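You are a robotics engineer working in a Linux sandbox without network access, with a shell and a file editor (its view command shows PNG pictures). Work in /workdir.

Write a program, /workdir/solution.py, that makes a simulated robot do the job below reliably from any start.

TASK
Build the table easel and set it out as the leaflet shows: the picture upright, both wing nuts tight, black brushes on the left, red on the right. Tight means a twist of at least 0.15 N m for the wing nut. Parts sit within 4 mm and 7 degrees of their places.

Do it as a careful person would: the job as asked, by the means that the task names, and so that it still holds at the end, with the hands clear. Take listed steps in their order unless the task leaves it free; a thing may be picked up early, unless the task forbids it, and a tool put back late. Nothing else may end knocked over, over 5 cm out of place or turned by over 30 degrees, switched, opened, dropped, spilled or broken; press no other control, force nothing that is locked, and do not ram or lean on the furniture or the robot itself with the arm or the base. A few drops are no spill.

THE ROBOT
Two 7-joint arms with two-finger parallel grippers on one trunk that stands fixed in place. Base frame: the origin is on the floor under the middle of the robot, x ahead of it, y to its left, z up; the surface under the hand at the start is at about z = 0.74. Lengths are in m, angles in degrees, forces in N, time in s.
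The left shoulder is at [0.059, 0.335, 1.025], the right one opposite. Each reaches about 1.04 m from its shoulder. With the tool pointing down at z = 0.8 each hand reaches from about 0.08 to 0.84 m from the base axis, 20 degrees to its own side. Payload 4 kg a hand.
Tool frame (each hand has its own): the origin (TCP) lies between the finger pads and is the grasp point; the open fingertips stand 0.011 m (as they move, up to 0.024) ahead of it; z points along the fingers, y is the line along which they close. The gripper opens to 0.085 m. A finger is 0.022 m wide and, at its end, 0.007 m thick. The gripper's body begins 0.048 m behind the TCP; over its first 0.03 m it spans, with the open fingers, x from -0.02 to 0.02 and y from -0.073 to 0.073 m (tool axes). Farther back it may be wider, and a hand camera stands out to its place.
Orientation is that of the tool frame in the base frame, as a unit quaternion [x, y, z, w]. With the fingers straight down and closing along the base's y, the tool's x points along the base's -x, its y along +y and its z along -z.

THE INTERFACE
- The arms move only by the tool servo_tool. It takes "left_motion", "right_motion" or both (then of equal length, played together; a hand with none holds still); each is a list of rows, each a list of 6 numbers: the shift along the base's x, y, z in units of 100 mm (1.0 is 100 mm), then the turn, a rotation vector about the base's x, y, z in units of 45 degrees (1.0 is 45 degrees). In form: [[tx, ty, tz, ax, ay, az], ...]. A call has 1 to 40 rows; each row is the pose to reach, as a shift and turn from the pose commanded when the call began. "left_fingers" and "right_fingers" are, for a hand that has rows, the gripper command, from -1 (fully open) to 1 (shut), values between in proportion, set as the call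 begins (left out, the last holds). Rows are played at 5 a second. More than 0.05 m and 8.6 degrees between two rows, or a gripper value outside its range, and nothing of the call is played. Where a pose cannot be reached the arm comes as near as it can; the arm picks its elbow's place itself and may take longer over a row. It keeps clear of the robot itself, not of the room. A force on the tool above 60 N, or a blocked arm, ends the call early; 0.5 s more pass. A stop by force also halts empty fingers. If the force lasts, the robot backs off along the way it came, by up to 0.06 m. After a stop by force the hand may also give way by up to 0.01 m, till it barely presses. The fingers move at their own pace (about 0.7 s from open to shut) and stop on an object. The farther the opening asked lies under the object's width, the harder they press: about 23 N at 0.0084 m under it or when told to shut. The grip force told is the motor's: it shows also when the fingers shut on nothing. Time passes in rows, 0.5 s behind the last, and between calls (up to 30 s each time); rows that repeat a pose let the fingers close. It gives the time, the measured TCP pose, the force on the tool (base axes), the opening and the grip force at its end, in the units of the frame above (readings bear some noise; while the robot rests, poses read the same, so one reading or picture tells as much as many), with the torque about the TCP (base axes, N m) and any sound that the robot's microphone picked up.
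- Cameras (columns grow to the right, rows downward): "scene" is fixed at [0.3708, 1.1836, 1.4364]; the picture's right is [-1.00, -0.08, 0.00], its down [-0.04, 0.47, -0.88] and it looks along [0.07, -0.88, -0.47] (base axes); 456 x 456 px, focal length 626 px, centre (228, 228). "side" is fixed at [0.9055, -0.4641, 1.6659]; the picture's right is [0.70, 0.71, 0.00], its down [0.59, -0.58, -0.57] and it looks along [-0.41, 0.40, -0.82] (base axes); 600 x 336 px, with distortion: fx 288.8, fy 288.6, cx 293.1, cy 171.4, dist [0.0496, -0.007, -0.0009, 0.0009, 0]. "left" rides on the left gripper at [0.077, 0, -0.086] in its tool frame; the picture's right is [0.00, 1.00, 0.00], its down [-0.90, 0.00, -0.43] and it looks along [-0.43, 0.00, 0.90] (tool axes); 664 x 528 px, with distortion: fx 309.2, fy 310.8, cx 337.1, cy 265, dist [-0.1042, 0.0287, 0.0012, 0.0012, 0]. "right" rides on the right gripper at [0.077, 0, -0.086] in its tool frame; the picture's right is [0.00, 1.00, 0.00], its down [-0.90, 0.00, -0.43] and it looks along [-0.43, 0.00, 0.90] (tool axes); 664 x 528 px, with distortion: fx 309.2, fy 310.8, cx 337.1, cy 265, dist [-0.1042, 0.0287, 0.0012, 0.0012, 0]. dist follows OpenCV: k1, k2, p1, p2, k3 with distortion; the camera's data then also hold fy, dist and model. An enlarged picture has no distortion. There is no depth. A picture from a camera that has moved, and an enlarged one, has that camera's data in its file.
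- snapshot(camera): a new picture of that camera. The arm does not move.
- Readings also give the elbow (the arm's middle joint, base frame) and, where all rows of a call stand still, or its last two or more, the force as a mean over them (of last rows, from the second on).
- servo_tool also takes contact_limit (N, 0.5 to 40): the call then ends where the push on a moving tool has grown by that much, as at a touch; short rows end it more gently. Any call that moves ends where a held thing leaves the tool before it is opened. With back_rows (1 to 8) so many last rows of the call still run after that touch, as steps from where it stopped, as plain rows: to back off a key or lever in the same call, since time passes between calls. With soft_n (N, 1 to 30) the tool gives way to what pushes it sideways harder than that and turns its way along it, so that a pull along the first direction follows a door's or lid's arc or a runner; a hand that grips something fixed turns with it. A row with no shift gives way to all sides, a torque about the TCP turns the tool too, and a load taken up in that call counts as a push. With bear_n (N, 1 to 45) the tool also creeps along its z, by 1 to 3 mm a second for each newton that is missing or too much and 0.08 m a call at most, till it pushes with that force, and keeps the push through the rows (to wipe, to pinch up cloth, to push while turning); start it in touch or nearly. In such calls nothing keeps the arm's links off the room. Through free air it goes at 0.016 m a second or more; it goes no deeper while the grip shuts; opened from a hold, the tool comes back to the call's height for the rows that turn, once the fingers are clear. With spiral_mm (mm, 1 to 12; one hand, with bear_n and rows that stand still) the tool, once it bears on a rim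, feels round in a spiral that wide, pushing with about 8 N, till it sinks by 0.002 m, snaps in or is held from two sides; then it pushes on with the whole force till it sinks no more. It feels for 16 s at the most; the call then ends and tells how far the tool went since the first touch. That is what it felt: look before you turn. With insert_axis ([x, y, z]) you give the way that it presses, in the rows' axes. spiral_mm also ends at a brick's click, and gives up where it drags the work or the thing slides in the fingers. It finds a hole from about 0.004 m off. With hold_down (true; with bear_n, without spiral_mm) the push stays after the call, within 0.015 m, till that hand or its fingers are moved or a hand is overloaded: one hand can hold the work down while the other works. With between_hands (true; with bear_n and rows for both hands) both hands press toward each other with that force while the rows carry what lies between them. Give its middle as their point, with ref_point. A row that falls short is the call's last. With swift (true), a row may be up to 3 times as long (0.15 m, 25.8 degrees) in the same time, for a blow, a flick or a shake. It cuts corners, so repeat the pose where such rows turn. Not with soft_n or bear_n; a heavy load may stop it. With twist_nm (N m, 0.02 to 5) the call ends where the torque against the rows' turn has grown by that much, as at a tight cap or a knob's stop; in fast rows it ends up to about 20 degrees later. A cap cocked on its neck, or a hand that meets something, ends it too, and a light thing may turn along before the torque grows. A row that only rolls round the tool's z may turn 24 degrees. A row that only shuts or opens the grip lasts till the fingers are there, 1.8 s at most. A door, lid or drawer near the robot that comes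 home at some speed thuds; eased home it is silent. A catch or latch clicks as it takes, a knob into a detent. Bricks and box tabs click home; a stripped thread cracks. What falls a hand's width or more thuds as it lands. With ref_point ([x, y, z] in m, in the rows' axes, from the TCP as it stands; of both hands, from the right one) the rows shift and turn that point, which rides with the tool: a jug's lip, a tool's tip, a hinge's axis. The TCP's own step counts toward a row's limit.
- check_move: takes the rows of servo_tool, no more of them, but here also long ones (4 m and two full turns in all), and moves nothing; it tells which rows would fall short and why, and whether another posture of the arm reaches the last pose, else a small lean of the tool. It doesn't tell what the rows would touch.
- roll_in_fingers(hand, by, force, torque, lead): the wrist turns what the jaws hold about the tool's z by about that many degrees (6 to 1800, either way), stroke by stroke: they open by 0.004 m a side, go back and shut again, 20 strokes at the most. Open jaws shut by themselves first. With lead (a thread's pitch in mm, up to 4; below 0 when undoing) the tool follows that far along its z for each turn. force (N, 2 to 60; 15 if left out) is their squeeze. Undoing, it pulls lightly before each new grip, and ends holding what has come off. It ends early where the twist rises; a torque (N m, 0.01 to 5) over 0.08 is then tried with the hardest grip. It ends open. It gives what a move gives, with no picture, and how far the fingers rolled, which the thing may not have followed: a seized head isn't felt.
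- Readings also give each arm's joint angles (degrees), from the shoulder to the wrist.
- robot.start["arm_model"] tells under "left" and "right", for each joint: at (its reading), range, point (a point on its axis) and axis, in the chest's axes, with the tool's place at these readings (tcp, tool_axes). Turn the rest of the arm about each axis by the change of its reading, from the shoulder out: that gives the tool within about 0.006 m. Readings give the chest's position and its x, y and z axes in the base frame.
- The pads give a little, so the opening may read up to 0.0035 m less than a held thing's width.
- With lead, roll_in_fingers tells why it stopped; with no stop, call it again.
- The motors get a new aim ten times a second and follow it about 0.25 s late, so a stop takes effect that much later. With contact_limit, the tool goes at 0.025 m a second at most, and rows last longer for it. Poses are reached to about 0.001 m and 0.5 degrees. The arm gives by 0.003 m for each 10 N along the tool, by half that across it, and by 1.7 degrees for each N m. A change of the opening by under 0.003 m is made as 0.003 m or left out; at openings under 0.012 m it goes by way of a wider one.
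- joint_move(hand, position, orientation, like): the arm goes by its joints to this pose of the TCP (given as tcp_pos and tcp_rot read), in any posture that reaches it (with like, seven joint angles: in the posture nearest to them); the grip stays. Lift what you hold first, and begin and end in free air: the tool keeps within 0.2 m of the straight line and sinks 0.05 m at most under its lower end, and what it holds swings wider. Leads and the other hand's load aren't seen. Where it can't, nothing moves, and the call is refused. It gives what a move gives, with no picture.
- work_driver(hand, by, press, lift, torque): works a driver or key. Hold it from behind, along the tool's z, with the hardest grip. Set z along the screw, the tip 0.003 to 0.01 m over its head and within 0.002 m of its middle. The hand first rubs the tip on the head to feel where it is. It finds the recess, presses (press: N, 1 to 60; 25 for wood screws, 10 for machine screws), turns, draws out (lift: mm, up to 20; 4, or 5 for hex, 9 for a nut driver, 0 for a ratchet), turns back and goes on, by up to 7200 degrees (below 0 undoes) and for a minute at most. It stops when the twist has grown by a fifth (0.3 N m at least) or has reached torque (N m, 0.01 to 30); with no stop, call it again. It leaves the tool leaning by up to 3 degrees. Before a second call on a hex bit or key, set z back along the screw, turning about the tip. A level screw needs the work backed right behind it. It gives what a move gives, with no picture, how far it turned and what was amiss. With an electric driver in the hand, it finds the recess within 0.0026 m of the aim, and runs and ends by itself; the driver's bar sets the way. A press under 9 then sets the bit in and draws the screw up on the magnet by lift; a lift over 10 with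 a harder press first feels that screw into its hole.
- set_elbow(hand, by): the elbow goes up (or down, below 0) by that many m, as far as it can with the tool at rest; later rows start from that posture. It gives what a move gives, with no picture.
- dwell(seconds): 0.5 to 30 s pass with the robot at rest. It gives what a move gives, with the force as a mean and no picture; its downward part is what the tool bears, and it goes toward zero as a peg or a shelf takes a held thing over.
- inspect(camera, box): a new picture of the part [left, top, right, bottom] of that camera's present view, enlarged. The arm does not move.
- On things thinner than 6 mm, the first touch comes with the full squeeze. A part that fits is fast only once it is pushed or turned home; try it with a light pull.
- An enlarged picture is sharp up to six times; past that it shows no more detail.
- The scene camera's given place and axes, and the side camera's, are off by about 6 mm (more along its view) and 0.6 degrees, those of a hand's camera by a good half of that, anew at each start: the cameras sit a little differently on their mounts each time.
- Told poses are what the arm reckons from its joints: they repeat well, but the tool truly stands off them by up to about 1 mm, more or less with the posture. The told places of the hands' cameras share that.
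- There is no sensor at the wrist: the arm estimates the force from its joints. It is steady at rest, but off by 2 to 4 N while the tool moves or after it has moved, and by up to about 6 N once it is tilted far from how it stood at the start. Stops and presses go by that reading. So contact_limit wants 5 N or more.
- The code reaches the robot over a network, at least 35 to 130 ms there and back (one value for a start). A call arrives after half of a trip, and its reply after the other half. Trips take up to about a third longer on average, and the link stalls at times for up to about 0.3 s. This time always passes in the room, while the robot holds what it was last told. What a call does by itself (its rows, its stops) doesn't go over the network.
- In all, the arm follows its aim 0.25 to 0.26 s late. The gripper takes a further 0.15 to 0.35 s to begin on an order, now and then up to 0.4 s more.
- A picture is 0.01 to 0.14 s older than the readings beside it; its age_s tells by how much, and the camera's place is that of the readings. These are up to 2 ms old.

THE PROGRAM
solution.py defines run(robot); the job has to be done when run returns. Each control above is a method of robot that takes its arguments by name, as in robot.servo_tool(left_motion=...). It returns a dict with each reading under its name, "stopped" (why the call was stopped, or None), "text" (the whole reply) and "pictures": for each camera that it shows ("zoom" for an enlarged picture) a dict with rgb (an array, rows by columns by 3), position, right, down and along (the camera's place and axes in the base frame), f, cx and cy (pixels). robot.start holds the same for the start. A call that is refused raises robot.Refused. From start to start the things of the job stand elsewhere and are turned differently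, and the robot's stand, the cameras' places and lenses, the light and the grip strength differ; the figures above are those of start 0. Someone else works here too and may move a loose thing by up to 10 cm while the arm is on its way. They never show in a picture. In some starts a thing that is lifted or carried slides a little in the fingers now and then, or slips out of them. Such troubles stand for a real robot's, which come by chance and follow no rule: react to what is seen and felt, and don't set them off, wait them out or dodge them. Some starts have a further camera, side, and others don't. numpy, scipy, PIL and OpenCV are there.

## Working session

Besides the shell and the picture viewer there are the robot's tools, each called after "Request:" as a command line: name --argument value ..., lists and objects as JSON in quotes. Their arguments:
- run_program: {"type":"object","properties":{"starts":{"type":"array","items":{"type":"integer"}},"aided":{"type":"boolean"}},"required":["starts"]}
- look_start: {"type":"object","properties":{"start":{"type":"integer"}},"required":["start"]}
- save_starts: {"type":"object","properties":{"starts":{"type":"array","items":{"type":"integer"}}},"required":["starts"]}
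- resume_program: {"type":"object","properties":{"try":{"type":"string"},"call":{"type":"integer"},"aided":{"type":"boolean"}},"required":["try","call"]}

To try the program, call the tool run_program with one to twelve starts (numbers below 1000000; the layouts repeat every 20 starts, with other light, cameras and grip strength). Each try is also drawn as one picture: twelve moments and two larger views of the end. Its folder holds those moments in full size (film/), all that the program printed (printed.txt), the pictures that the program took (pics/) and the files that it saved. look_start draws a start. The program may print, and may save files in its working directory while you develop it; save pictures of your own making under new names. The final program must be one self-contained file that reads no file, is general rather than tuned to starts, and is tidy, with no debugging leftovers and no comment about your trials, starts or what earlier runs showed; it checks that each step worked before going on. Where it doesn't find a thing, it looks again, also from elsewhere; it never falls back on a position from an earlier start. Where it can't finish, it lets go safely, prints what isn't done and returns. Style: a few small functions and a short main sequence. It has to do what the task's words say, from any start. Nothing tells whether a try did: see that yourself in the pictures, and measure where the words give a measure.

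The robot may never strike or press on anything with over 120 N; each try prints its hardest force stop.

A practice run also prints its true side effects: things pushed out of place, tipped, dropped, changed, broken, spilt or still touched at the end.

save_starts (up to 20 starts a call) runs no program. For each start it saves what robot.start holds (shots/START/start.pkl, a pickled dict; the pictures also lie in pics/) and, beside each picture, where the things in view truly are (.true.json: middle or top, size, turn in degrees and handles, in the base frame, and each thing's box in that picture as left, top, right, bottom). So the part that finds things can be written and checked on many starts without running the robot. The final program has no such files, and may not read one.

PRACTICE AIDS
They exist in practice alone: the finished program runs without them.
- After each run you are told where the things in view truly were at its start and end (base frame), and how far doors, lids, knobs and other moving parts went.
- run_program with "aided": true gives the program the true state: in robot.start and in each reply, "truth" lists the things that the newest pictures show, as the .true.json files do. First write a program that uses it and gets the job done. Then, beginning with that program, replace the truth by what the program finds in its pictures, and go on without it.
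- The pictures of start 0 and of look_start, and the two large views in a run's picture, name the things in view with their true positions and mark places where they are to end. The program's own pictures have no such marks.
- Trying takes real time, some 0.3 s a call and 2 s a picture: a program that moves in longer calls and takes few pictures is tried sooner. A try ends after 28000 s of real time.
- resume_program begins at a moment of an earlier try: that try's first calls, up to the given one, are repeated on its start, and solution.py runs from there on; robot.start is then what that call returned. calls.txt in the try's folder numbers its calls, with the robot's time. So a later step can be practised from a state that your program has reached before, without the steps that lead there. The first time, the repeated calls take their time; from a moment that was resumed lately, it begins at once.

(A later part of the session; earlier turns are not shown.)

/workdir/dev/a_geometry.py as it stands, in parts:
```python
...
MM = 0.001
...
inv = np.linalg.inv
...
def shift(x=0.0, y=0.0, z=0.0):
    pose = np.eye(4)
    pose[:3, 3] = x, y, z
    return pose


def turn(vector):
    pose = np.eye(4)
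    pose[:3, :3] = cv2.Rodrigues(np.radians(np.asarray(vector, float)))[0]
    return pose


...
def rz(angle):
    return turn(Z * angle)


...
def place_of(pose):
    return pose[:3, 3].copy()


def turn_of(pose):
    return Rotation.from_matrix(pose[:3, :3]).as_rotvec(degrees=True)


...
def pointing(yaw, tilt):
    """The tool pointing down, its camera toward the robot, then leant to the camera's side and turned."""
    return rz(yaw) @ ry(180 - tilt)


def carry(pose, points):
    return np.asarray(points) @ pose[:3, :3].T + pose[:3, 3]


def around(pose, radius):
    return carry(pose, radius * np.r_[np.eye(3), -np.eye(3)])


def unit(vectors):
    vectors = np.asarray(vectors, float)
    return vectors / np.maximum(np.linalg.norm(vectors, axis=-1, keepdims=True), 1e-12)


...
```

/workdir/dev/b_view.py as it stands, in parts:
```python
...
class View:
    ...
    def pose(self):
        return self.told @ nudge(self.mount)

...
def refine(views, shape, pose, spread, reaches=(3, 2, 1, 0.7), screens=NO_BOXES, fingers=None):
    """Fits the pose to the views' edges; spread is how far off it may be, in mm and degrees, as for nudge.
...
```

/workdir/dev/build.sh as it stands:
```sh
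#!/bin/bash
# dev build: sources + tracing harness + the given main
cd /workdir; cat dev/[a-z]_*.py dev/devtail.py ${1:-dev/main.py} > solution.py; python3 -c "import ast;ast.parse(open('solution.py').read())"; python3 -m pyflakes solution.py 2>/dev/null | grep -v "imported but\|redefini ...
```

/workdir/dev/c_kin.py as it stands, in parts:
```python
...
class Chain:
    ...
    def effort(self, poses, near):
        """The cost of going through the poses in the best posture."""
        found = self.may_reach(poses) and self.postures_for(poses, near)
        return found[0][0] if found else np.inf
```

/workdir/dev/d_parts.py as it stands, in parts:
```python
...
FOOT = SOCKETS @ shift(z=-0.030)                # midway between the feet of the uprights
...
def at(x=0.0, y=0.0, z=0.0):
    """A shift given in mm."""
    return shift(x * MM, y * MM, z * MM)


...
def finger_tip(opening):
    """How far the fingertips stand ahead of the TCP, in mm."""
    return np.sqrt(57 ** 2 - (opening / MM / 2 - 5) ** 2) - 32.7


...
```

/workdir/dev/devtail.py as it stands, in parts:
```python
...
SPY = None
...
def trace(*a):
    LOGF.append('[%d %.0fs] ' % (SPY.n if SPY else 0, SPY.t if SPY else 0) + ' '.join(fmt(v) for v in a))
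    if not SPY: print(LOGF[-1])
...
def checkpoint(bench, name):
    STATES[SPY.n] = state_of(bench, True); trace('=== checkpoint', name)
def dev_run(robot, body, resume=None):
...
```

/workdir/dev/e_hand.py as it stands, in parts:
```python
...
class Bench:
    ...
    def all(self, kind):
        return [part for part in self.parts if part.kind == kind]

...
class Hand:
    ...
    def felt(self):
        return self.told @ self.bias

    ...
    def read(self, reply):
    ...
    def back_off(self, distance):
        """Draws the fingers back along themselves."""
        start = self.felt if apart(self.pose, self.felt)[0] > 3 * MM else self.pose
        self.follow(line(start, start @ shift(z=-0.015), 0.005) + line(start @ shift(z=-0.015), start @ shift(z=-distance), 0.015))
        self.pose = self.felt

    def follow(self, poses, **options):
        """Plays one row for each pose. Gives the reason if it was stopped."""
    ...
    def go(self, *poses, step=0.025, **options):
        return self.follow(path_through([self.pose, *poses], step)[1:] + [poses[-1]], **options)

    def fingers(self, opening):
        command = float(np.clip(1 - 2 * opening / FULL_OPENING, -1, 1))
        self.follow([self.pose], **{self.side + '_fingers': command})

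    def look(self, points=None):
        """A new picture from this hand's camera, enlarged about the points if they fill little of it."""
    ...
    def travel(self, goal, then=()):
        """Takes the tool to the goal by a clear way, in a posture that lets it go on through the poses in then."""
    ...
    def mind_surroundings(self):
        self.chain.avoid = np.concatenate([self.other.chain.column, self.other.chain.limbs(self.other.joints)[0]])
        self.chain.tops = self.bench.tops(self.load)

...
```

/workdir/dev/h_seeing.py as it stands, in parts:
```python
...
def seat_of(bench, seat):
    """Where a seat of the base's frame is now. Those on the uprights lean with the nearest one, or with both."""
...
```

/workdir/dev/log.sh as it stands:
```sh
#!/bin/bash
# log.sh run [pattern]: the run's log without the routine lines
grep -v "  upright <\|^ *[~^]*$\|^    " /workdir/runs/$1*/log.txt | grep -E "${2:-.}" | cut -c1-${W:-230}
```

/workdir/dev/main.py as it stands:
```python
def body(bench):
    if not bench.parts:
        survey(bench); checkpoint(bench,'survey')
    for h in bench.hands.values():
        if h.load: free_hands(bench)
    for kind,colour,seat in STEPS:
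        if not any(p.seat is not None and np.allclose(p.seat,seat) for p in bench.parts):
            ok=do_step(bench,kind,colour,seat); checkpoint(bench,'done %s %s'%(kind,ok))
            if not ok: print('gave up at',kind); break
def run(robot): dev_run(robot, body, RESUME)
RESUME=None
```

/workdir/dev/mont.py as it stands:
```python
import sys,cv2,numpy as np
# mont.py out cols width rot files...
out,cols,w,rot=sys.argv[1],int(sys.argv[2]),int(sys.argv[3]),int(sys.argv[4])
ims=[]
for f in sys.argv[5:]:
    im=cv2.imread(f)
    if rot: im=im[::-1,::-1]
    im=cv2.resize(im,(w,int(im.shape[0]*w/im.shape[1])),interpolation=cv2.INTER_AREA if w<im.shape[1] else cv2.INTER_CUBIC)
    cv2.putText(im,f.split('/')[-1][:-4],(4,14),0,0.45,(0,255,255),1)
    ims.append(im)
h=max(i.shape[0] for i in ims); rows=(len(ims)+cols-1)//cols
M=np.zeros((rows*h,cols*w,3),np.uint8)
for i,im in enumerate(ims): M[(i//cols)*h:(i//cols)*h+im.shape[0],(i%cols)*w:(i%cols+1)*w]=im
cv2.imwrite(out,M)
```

```bash
cd /workdir
cat > dev/x2.py <<'E'
def fork_pose(nut, lean, angle, height):
    return shift(*carry(nut,0.015*Z)) @ turn(lean) @ shift(*-carry(nut,0.015*Z)) @ nut @ rz(-angle) @ at(z=height) @ pointing(90,0) @ at(z=-finger_tip(0.009))
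def body(bench):
    hand=bench.hands['left']; nut=bench.all('nut')[0]; seat=FOOT@at(0,60,217)
    nut.pose=nut.pose@at(z=4)
    hand.back_off(0.03)
    def see():
        v=hand.look(around(nut.pose,0.025)); q,s=refine([v],nut.shape,nut.pose,(1.5,1.5,2,.1,.1,8)); trace('nut',inv(nut.pose)@q,s,inv(seat_of(bench,seat))@q); nut.pose=q
    see()
    axis=unit(np.cross(nut.pose[:3,2],hand.chain.points[1]-place_of(nut.pose))); lean=axis*TILT
    hand.mind_surroundings()
    opts=[(hand.chain.effort([fork_pose(nut.pose,lean,a+b,12) for b in (0,65,130,195)],hand.joints),a) for a in (0,180)]; trace(opts); a0=min(opts)[1]
    hand.travel(fork_pose(nut.pose,lean,a0,45),[fork_pose(nut.pose,lean,a0+b,12) for b in (0,65,130,195)])
    see()
    hand.go(fork_pose(nut.pose,lean,a0,14),step=.008); hand.fingers(0.009)
    def state(tag): trace(tag, inv(nut.pose)@hand.felt@at(z=finger_tip(.009))@inv(pointing(90,0)), hand.force@nut.pose[:3,:3], 'T %.3f'%(hand.torque@hand.felt[:3,2]), hand.opening*1000, SPY.last['left_gripper_force'])
    state('closed')
    hand.go(fork_pose(nut.pose,lean,a0,4),step=.0007,contact_limit=6); state('touch')
    h=carry(inv(nut.pose),carry(hand.felt,finger_tip(.009)*MM*Z))[2]/MM+1.5
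    hand.go(fork_pose(nut.pose,lean,a0,h)); hand.look(around(nut.pose,0.025)); checkpoint(bench,'fork')
    for k in range(22):
        stop=hand.follow([fork_pose(nut.pose,lean,a0+a,h-a/360) for a in np.arange(1,17)*12],twist_nm=0.25); state('stroke %d'%k)
        if stop: break
        h-=.5
        hand.fingers(0.04); hand.follow([fork_pose(nut.pose,lean,a0+a,h) for a in np.linspace(192,0,10)[1:]]); hand.fingers(0.009); state('  back')
    hand.look(around(nut.pose,0.025)); checkpoint(bench,'stopped')
    for k in range(3): hand.read(hand.robot.dwell(seconds=1)); state('dwell')
    for d in (-2,-2,-2,-2,2,2,2,2,2,2,2,2):
        hand.go(hand.pose@rz(d)); state('more %d'%d)
        if abs(hand.torque@hand.felt[:3,2])>.55 and d>0: break
    hand.go(hand.pose@rz(-8)); state('eased'); hand.fingers(0.04); state('open'); hand.back_off(.03); see()
def run(robot): dev_run(robot, body, RESUME)
RESUME=('025_start5',526); TILT=10
E
dev/build.sh dev/x2.py
```

```text
(no output)
```

Request:
resume_program --try "025_start5" --call 526

```text
start 5: the program ran to its end; ended at 1065 s after 74 calls; force stops 0; side effects: none; picture: runs/026_start5/film.png
truly, at the start (base frame, m): easel base middle [0.461, -0.004, 0.77], turned -91.0 degrees; easel upright middle [0.563, 0.368, 0.859], turned -87.0 degrees; ledge peg middle [0.384, -0.215, 0.761], turned -90.0 degrees; steel washer middle [0.38, -0.315, 0.756], turned -90.0 degrees; blue water pot middle [0.628, -0.307, 0.761], turned 36.0 degrees; easel upright middle [0.569, 0.248, 0.859], turned -87.0 degrees; ledge peg middle [0.384, -0.265, 0.761], turned -90.0 degrees; steel washer middle [0.38, -0.365, 0.756], turned -90.0 degrees; blue water pot middle [0.477, -0.543, 0.761], turned 23.0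 degrees; easel ledge middle [0.458, 0.302, 0.757], turned -87.0 degrees; painted landscape block middle [0.513, 0.305, 0.798], turned -87.0 degrees; easel clamp bar middle [0.733, 0.119, 0.747], turned 57.0 degrees; easel head rail middle [0.33, 0.295, 0.758], turned -87.0 degrees; four well china palette middle [0.441, -0.29, 0.754], turned -90.0 degrees; black mop paintbrush middle [0.558, -0.215, 0.83], turned -90.0 degrees; black mop paintbrush middle [0.558, -0.315, 0.83], turned -90.0 degrees
truly, at the end (base frame, m): easel base middle [0.465, -0.004, 0.77], turned -90.0 degrees; easel upright middle [0.54, -0.065, 0.875], turned -90.0 degrees; blue water pot middle [0.628, -0.307, 0.761], turned 36.0 degrees; easel upright middle [0.54, 0.055, 0.875], turned -90.0 degrees; steel washer middle [0.562, 0.055, 0.976], turned -113.0 degrees; blue water pot middle [0.477, -0.543, 0.761], turned 23.0 degrees; easel ledge middle [0.524, -0.004, 0.833], turned -90.0 degrees; painted landscape block middle [0.528, -0.002, 0.891], turned -90.0 degrees; easel clamp bar middle [0.548, -0.005, 0.944], turned -90.0 degrees; easel head rail middle [0.561, -0.004, 0.97], turned -91.0 degrees; four well china palette middle [0.441, -0.29, 0.754], turned -90.0 degrees; black mop paintbrush middle [0.558, -0.215, 0.83], turned -90.0 degrees; black mop paintbrush middle [0.558, -0.315, 0.83], turned -90.0 degrees; red sable paintbrush middle [0.558, -0.265, 0.826], turned -90.0 degrees; red sable paintbrush middle [0.558, -0.365, 0.826], turned -90.0 degrees; wing nut middle [0.273, -0.208, 0.747], turned -176.0 degrees
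[600 1065s] real 289 cpu 1.88
```

```bash
cd /workdir; W=200 dev/log.sh 026 | grep -v "  back" | cut -c1-200 | head -70; dev/log.sh 026 "  back" | tail -2
```

```text
[528 907s] nut <0.4 1.0 0.3|-0.0 -0.0 -0.0> 0.881 <0.0 -1.0 7.0|-0.6 -0.2 180.0>
[528 907s] [(np.float64(0.6473923321599075), 0), (inf, 180)]
[530 914s] nut <0.2 -1.2 -0.1|0.0 -0.0 1.3> 0.888 <-0.2 0.2 6.8|0.5 0.1 -178.7>
[532 917s] closed <0.5 0.3 13.9|5.1 8.6 -0.2> [0.65 1.39 0.59] T 0.117 9.2 0
[533 920s]   * servo_tool stopped in row 14 (left hand): TOUCH
[533 920s] touch <-0.7 0.7 8.4|4.9 8.6 -0.2> [0.42 0.38 2.47] T 0.119 9.2 0.4
[535 921s] === checkpoint fork
[536 927s] stroke 0 <-2.3 -0.4 9.8|13.3 -5.5 167.5> [1.27 0.58 1.17] T -0.006 9.5 0.6
[540 937s] stroke 1 <-1.8 -0.4 9.2|13.0 -5.5 167.5> [ 1.4  -0.12  0.83] T 0.025 9.5 1.1
[544 948s] stroke 2 <-1.5 -0.6 8.8|13.4 -5.6 167.5> [0.5  1.59 0.83] T 0.114 9.2 1.1
[548 961s] stroke 3 <-1.8 -0.4 8.2|13.1 -5.9 167.5> [0.37 0.89 0.75] T -0.024 8.8 1
[552 971s] stroke 4 <-2.2 0.2 7.4|13.1 -6.1 167.4> [ 0.1   0.4  -0.02] T 0.163 4.4 5.7
[556 981s] stroke 5 <-1.8 -0.5 6.7|13.1 -6.1 167.2> [0.91 0.78 1.35] T 0.075 4.4 4.5
[560 992s] stroke 6 <-2.6 0.1 6.4|13.3 -6.0 167.7> [ 2.04  0.38 -0.02] T -0.072 4.4 4.5
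[564 1003s] stroke 7 <-2.2 -0.2 5.9|13.1 -5.9 167.5> [1.84 0.57 0.95] T 0.039 4.4 5
[568 1013s] stroke 8 <-2.5 -0.2 5.4|13.5 -6.0 167.4> [ 1.15 -0.22  1.59] T 0.018 4.4 4
[572 1026s] stroke 9 <-2.3 0.0 5.3|13.0 -6.0 167.6> [1.45 0.78 0.52] T -0.015 4.4 6.3
[576 1036s] stroke 10 <-2.9 0.3 4.3|13.2 -6.1 167.6> [ 1.57 -0.82  0.68] T -0.009 4.4 4.2
[580 1044s]   * servo_tool stopped in row 10 (left hand): the torque grew by the amount asked; the commanded pose is now the measured one
[580 1044s] stroke 11 <-1.3 -1.1 4.6|-3.1 10.2 -93.2> [1.27 0.58 0.66] T -0.263 7.1 16.4
[581 1044s] === checkpoint stopped
[582 1046s] dwell <-1.0 0.2 4.4|-3.0 10.2 -93.2> [ 0.53 -0.02  2.03] T 0.079 8.8 0
[583 1048s] dwell <-1.0 0.2 4.4|-3.0 10.2 -93.2> [0.63 0.08 2.01] T 0.071 8.8 0
[584 1049s] dwell <-1.0 0.2 4.4|-3.0 10.2 -93.2> [ 0.63 -0.02  2.01] T 0.071 8.8 0
[585 1050s] more -2 <-1.1 0.3 4.4|-2.9 10.4 -91.4> [1.05 0.18 1.11] T 0.128 8.8 0
[586 1051s] more -2 <-1.1 0.3 4.5|-2.7 10.7 -89.5> [0.31 0.29 1.47] T 0.142 8.8 0
[587 1052s] more -2 <-1.4 0.1 4.4|-2.8 10.3 -87.5> [0.38 0.29 0.84] T 0.122 8.8 0.1
[588 1053s] more -2 <-1.4 0.4 4.6|-2.3 10.3 -85.2> [1.36 0.57 1.56] T 0.202 8.8 0
[589 1054s] more 2 <-1.2 0.6 4.3|-2.4 10.0 -87.1> [1.54 0.28 1.01] T 0.118 8.8 0.1
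[590 1055s] more 2 <-1.0 0.7 4.0|-2.8 10.4 -89.5> [0.12 0.89 1.01] T 0.089 8.8 0
[591 1056s] more 2 <-1.4 -0.2 4.5|-2.9 10.2 -91.3> [0.78 0.48 1.27] T 0.079 8.8 0
[592 1057s] more 2 <-1.0 0.3 4.4|-2.8 10.4 -93.4> [0.76 0.49 0.66] T 0.084 8.8 0.1
[593 1058s] more 2 <-1.0 -0.0 4.1|-3.5 10.5 -95.0> [0.28 0.68 1.79] T 0.131 8.8 0.3
[594 1059s] more 2 <-0.9 -0.2 4.2|-3.6 10.2 -97.2> [ 0.91 -0.32  1.44] T 0.094 9.2 1.4
[595 1060s] more 2 <-0.9 -0.3 4.2|-3.7 10.2 -99.2> [ 0.75 -0.22  2.09] T 0.016 9.9 2.4
[596 1061s] more 2 <-0.7 0.2 4.1|-3.9 10.3 -100.9> [ 0.   -0.2   0.51] T 0.110 13.3 0.1
[597 1062s] eased <-1.5 -0.2 4.5|-3.2 10.2 -93.3> [0.55 0.99 1.12] T -0.030 8.5 0
[598 1063s] open <-1.5 -0.1 4.5|-3.2 10.2 -93.3> [0.55 0.99 1.12] T -0.031 40.5 0.1
[600 1065s] nut <-0.2 -0.3 1.1|-0.0 0.0 -9.0> 0.333 <-0.0 0.4 7.9|-0.5 -0.2 172.3>
[600 1065s] real 289 cpu 1.88
[575 1032s]   back <-1.7 1.0 5.2|5.0 8.7 0.2> [1.07 0.08 1.21] T 0.071 9.9 0.1
[579 1042s]   back <-1.8 1.0 5.0|5.1 9.0 0.1> [2.17 0.17 0.57] T -0.037 9.9 0.2
```

```bash
cd /workdir; python3 dev/show.py 026 4 320 nut:0:30 530 535 581 600; cp /tmp/a.png /tmp/b.png; python3 dev/mont.py /tmp/c.png 4 320 0 $(ls runs/026_start5/film/*.png | tail -4); python3 -c "
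import cv2,numpy as np
a,b=cv2.imread('/tmp/b.png'),cv2.imread('/tmp/c.png'); w=min(a.shape[1],b.shape[1]); cv2.imwrite('/tmp/a.png',np.vstack([a[:,:w],b[:,:w]]))"; W=200 dev/log.sh 026 "back" | cut -c1-130 | head -12
```

```text
[539 933s]   back <-0.9 1.4 9.5|5.2 8.8 0.2> [0.04 0.79 1.12] T 0.135 8.8 0.1
[543 944s]   back <-0.9 1.1 9.3|5.2 8.8 0.1> [0.73 0.29 0.56] T 0.070 8.8 0
[547 954s]   back <-0.6 1.3 8.4|5.3 8.9 0.1> [1.25 0.28 1.07] T 0.183 8.5 0
[551 967s]   back <-1.0 1.3 8.2|5.1 8.8 0.3> [0.44 0.19 0.62] T -0.061 9.5 0
[555 977s]   back <-0.9 1.2 7.6|5.1 8.9 0.2> [2.27 0.37 0.55] T 0.101 9.9 0
[559 987s]   back <-1.0 1.1 7.9|4.9 8.9 0.2> [ 1.62  0.98 -0.13] T 0.077 9.9 0.3
[563 998s]   back <-1.4 0.9 7.0|5.0 8.8 0.1> [0.75 0.59 0.15] T 0.126 9.9 0.1
[567 1009s]   back <-1.1 0.5 6.3|5.1 8.9 0.2> [0.96 0.68 1.13] T -0.050 9.9 0.1
[571 1020s]   back <-1.4 1.0 5.4|5.2 8.8 0.1> [1.35 0.68 0.54] T 0.174 9.9 0.1
[575 1032s]   back <-1.7 1.0 5.2|5.0 8.7 0.2> [1.07 0.08 1.21] T 0.071 9.9 0.1
[579 1042s]   back <-1.8 1.0 5.0|5.1 9.0 0.1> [2.17 0.17 0.57] T -0.037 9.9 0.2
```

View /tmp/a.png

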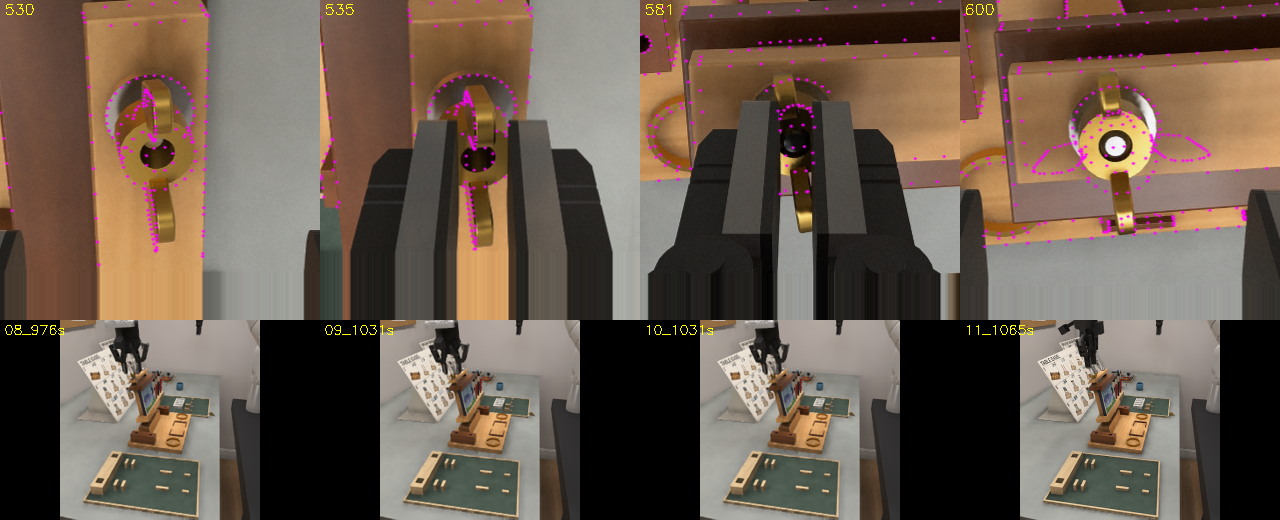

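```bash
cd /workdir
cat > dev/x3.py <<'E'
def body(bench):
    hand=bench.hands['left']; nut=bench.all('nut')[0]
    hand.fingers(0.04); hand.pose=hand.felt; hand.go(hand.pose@rz(-10)); hand.fingers(0)
    P=hand.felt; A=turn_of(inv(P)@hand.pose)[2]
    def state(tag): trace(tag, 'cmd %.1f felt %.1f'%(turn_of(inv(P)@hand.pose)[2],turn_of(inv(P)@hand.felt)[2]), 'T %.3f'%(hand.torque@hand.felt[:3,2]), '%.1f'%(hand.opening*1000), SPY.last['left_gripper_force'], hand.force)
    state('shut')
    def sweep(d,n,lim):
        for k in range(n):
            hand.go(hand.pose@rz(d)); state('step')
            if abs(hand.torque@hand.felt[:3,2])>lim: break
    sweep(-3,12,1); sweep(3,30,.42); checkpoint(bench,'tight'); sweep(-2,12,1); sweep(4,30,.8)
    hand.fingers(.04); state('open'); hand.look()
def run(robot): dev_run(robot, body, RESUME)
RESUME=('026_start5',581)
E
dev/build.sh dev/x3.py
```

```text
(no output)
```

Request:
resume_program --try "026_start5" --call 581

```text
start 5: the program ran to its end; ended at 1122 s after 79 calls; force stops 0; side effects: te nut1 is still touched; picture: runs/027_start5/film.png
truly, at the start (base frame, m): easel base middle [0.461, -0.004, 0.77], turned -91.0 degrees; easel upright middle [0.563, 0.368, 0.859], turned -87.0 degrees; ledge peg middle [0.384, -0.215, 0.761], turned -90.0 degrees; steel washer middle [0.38, -0.315, 0.756], turned -90.0 degrees; blue water pot middle [0.628, -0.307, 0.761], turned 36.0 degrees; easel upright middle [0.569, 0.248, 0.859], turned -87.0 degrees; ledge peg middle [0.384, -0.265, 0.761], turned -90.0 degrees; steel washer middle [0.38, -0.365, 0.756], turned -90.0 degrees; blue water pot middle [0.477, -0.543, 0.761], turned 23.0 degrees; easel ledge middle [0.458, 0.302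, 0.757], turned -87.0 degrees; painted landscape block middle [0.513, 0.305, 0.798], turned -87.0 degrees; easel clamp bar middle [0.733, 0.119, 0.747], turned 57.0 degrees; easel head rail middle [0.33, 0.295, 0.758], turned -87.0 degrees; four well china palette middle [0.441, -0.29, 0.754], turned -90.0 degrees; black mop paintbrush middle [0.558, -0.215, 0.83], turned -90.0 degrees; black mop paintbrush middle [0.558, -0.315, 0.83], turned -90.0 degrees
truly, at the end (base frame, m): easel base middle [0.465, -0.004, 0.77], turned -90.0 degrees; easel upright middle [0.536, -0.063, 0.876], turned -90.0 degrees; steel washer middle [0.554, -0.061, 0.98], turned -87.0 degrees; blue water pot middle [0.628, -0.307, 0.761], turned 36.0 degrees; easel upright middle [0.536, 0.057, 0.877], turned -90.0 degrees; steel washer middle [0.553, 0.059, 0.978], turned -113.0 degrees; blue water pot middle [0.477, -0.543, 0.761], turned 23.0 degrees; easel ledge middle [0.522, -0.003, 0.834], turned -90.0 degrees; painted landscape block middle [0.523, -0.002, 0.892], turned -90.0 degrees; easel clamp bar middle [0.541, -0.002, 0.945], turned -90.0 degrees; easel head rail middle [0.552, 0.0, 0.973], turned -90.0 degrees; four well china palette middle [0.441, -0.29, 0.754], turned -90.0 degrees; black mop paintbrush middle [0.558, -0.215, 0.83], turned -90.0 degrees; black mop paintbrush middle [0.558, -0.315, 0.83], turned -90.0 degrees; red sable paintbrush middle [0.558, -0.265, 0.826], turned -90.0 degrees; red sable paintbrush middle [0.558, -0.365, 0.826], turned -90.0 degrees
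[660 1122s] real 237 cpu 1.26
```

```bash
cd /workdir; W=200 dev/log.sh 027 | sed 's/^[^]]*] //; s/step cmd //; s/felt //' | cut -c1-70 | paste - - | head -45
```

```text
shut cmd -0.1 -0.0 T 0.062 4.1 19 [-1.5 -0.6  1.1]	-3.1 -2.9 T 0.410 4.4 19.4 [-1.9  1.   1.2]
-6.1 -5.5 T 0.421 4.4 19.5 [-2.5  0.7  1.6]	-9.1 -8.8 T 0.295 4.4 19.3 [-2.2  0.7  1.9]
-12.1 -11.8 T 0.351 4.1 19.2 [-2.1  0.9  0.7]	-15.1 -15.0 T 0.439 4.1 19.4 [0.1 2.6 1.8]
-18.1 -17.7 T 0.389 4.1 18.9 [-0.9  1.   0.8]	-21.1 -20.8 T 0.265 4.1 19.5 [-1.   1.5  1.3]
-24.1 -23.9 T 0.219 4.1 19.6 [-0.9  0.7  1.4]	-27.1 -27.1 T 0.080 4.1 19.5 [-1.1  3.1  1.1]
-30.1 -29.9 T 0.148 4.1 19.6 [-0.5  0.5  1.5]	-33.1 -33.3 T 0.065 4.1 19.4 [-1.6  0.9  0.9]
-36.1 -36.1 T 0.024 4.1 19.7 [-0.4  1.6  2. ]	-33.1 -33.2 T -0.107 4.1 19.5 [-1.2  0.7  0.9]
-30.1 -30.3 T -0.070 4.1 19.5 [-1.2  0.7  3.1]	-27.1 -27.4 T -0.045 4.1 18.5 [-0.9  0.1  1.1]
-24.1 -24.4 T -0.034 4.1 19.1 [0.2 2.  3.4]	-21.1 -21.4 T -0.115 4.4 19.7 [-0.6  0.7  1.5]
-18.1 -18.7 T -0.133 4.4 19.1 [0.5 2.1 3.6]	-15.1 -15.3 T -0.204 4.4 19.3 [0.  1.1 2.8]
-12.1 -12.4 T -0.126 4.4 19.4 [-0.9  0.4  5.2]	-9.1 -9.5 T -0.150 4.4 19.5 [-0.7  0.9  4. ]
-6.1 -6.7 T -0.179 4.4 19.4 [-1.3  1.6  4.8]	-3.1 -3.8 T -0.188 4.4 19 [-0.4  1.1  5. ]
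-0.1 -0.8 T -0.290 4.4 19.4 [-0.9  2.2  4.5]	2.9 2.1 T -0.181 4.4 19.5 [0.2 0.5 3.7]
5.9 5.3 T -0.251 4.8 19.7 [-0.3  1.9  3.3]	8.9 8.3 T -0.306 5.1 20.2 [-1.4 -0.1  2.2]
11.9 10.9 T -0.356 5.1 21.2 [-1.8  0.8  3.8]	14.9 14.1 T -0.338 6.1 21.1 [-1.2  1.4  3.9]
17.9 16.9 T -0.337 6.1 21.4 [-1.6  0.8  3. ]	20.9 20.1 T -0.400 6.5 21.7 [-2.5  0.1  1.3]
23.9 22.9 T -0.494 7.1 22 [-2.   0.3  2.7]	=== checkpoint tight
21.9 21.1 T -0.471 6.5 21.7 [-1.4 -0.7  1.7]	19.9 19.3 T -0.426 5.4 21.1 [-2.1  0.4  0.9]
17.9 17.2 T -0.370 4.4 19.8 [-0.9 -0.4  0.9]	15.9 15.4 T -0.196 4.1 19.1 [-2.  -0.7  0.6]
13.9 13.8 T -0.064 3.7 18.9 [-1.3 -0.4  0.9]	11.9 12.1 T 0.124 3.7 19.2 [-0.3 -0.1  1.2]
9.9 10.5 T 0.317 4.1 19.3 [-1.2 -0.6  0.5]	7.9 8.7 T 0.522 4.4 19.4 [-1.6 -0.1  1. ]
5.9 6.8 T 0.413 4.8 20.2 [-2.7 -0.2  2.8]	3.9 4.7 T 0.530 5.4 20.8 [-3.3  2.   3.4]
1.9 2.6 T 0.499 5.4 21.5 [-2.5  1.7  0.8]	-0.1 0.6 T 0.540 4.8 20.7 [-2.3  1.5  1.7]
3.9 4.0 T 0.175 4.1 19.4 [-0.9  0.8  1.3]	7.9 7.3 T -0.122 4.1 19.9 [-0.3 -0.5  1.4]
11.9 11.1 T -0.311 5.1 20.5 [ 0.2 -0.1  1.6]	15.9 15.2 T -0.437 5.4 21.2 [-1.5 -0.9  3.6]
19.9 19.1 T -0.569 6.5 21.8 [-2.   0.4  1.7]	23.9 23.0 T -0.487 6.8 22.6 [-1.3  2.4  3.3]
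27.9 26.9 T -0.504 8.2 22.3 [-1.8  0.4  1.1]	31.9 31.0 T -0.430 8.8 23.3 [-2.5 -0.2  4. ]
35.9 35.0 T -0.520 9.5 23.4 [-2.  -0.8  2. ]	39.9 39.0 T -0.515 10.9 22.7 [-1.5 -0.8  4.1]
43.9 42.8 T -0.530 11.6 23 [-1.2 -0.9  4.1]	47.9 46.9 T -0.485 12.9 22.5 [-1.  -1.4  1.8]
51.9 50.8 T -0.381 13.3 22.4 [-1.8 -1.3  2.7]	55.9 55.1 T -0.425 14.3 22.5 [ 0.2 -1.1  4.2]
59.9 59.1 T -0.454 15.3 23.6 [ 0.6 -1.9  4. ]	  * servo_tool stopped in row 2 (left hand): the held thing left the t
63.8 63.8 T 0.212 0.0 18.2 [-1.1 -0.5  1.8]	67.8 67.8 T 0.172 0.0 18.4 [ 0.1 -0.4  1.7]
71.8 71.4 T 0.089 0.0 18.9 [-0.8 -0.8  0.7]	75.8 75.6 T 0.117 0.0 17.7 [-1.  -0.7  1.8]
79.8 79.6 T 0.211 0.0 18.1 [-0.4 -0.4  1.3]	83.8 83.7 T 0.138 0.0 18.8 [-0.8  0.1  0.8]
87.8 87.8 T 0.187 0.0 18 [-0.4  0.4  0.9]	91.8 91.8 T 0.195 0.0 18.4 [-0.6 -0.7  0.5]
95.8 95.8 T 0.108 0.0 18.6 [-0.3 -0.4  1. ]	99.8 99.4 T 0.135 0.0 18.1 [-0.6 -0.6  0.9]
103.8 104.0 T 0.155 0.0 18 [0.1 0.4 1. ]	107.8 107.8 T 0.062 0.0 18.2 [-1.3  0.2 -0.1]
111.8 111.8 T 0.097 0.0 18.6 [-0.2  0.6  0.9]	115.8 115.4 T 0.068 0.0 18.8 [ 0.4 -0.1  0.3]
119.8 119.6 T -0.033 0.0 18.5 [-0.4 -0.8  0.7]	open cmd 119.8 119.6 T -0.030 40.5 0 [ 2.8 -1.9  0.2]
real 237 cpu 1.26	
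```

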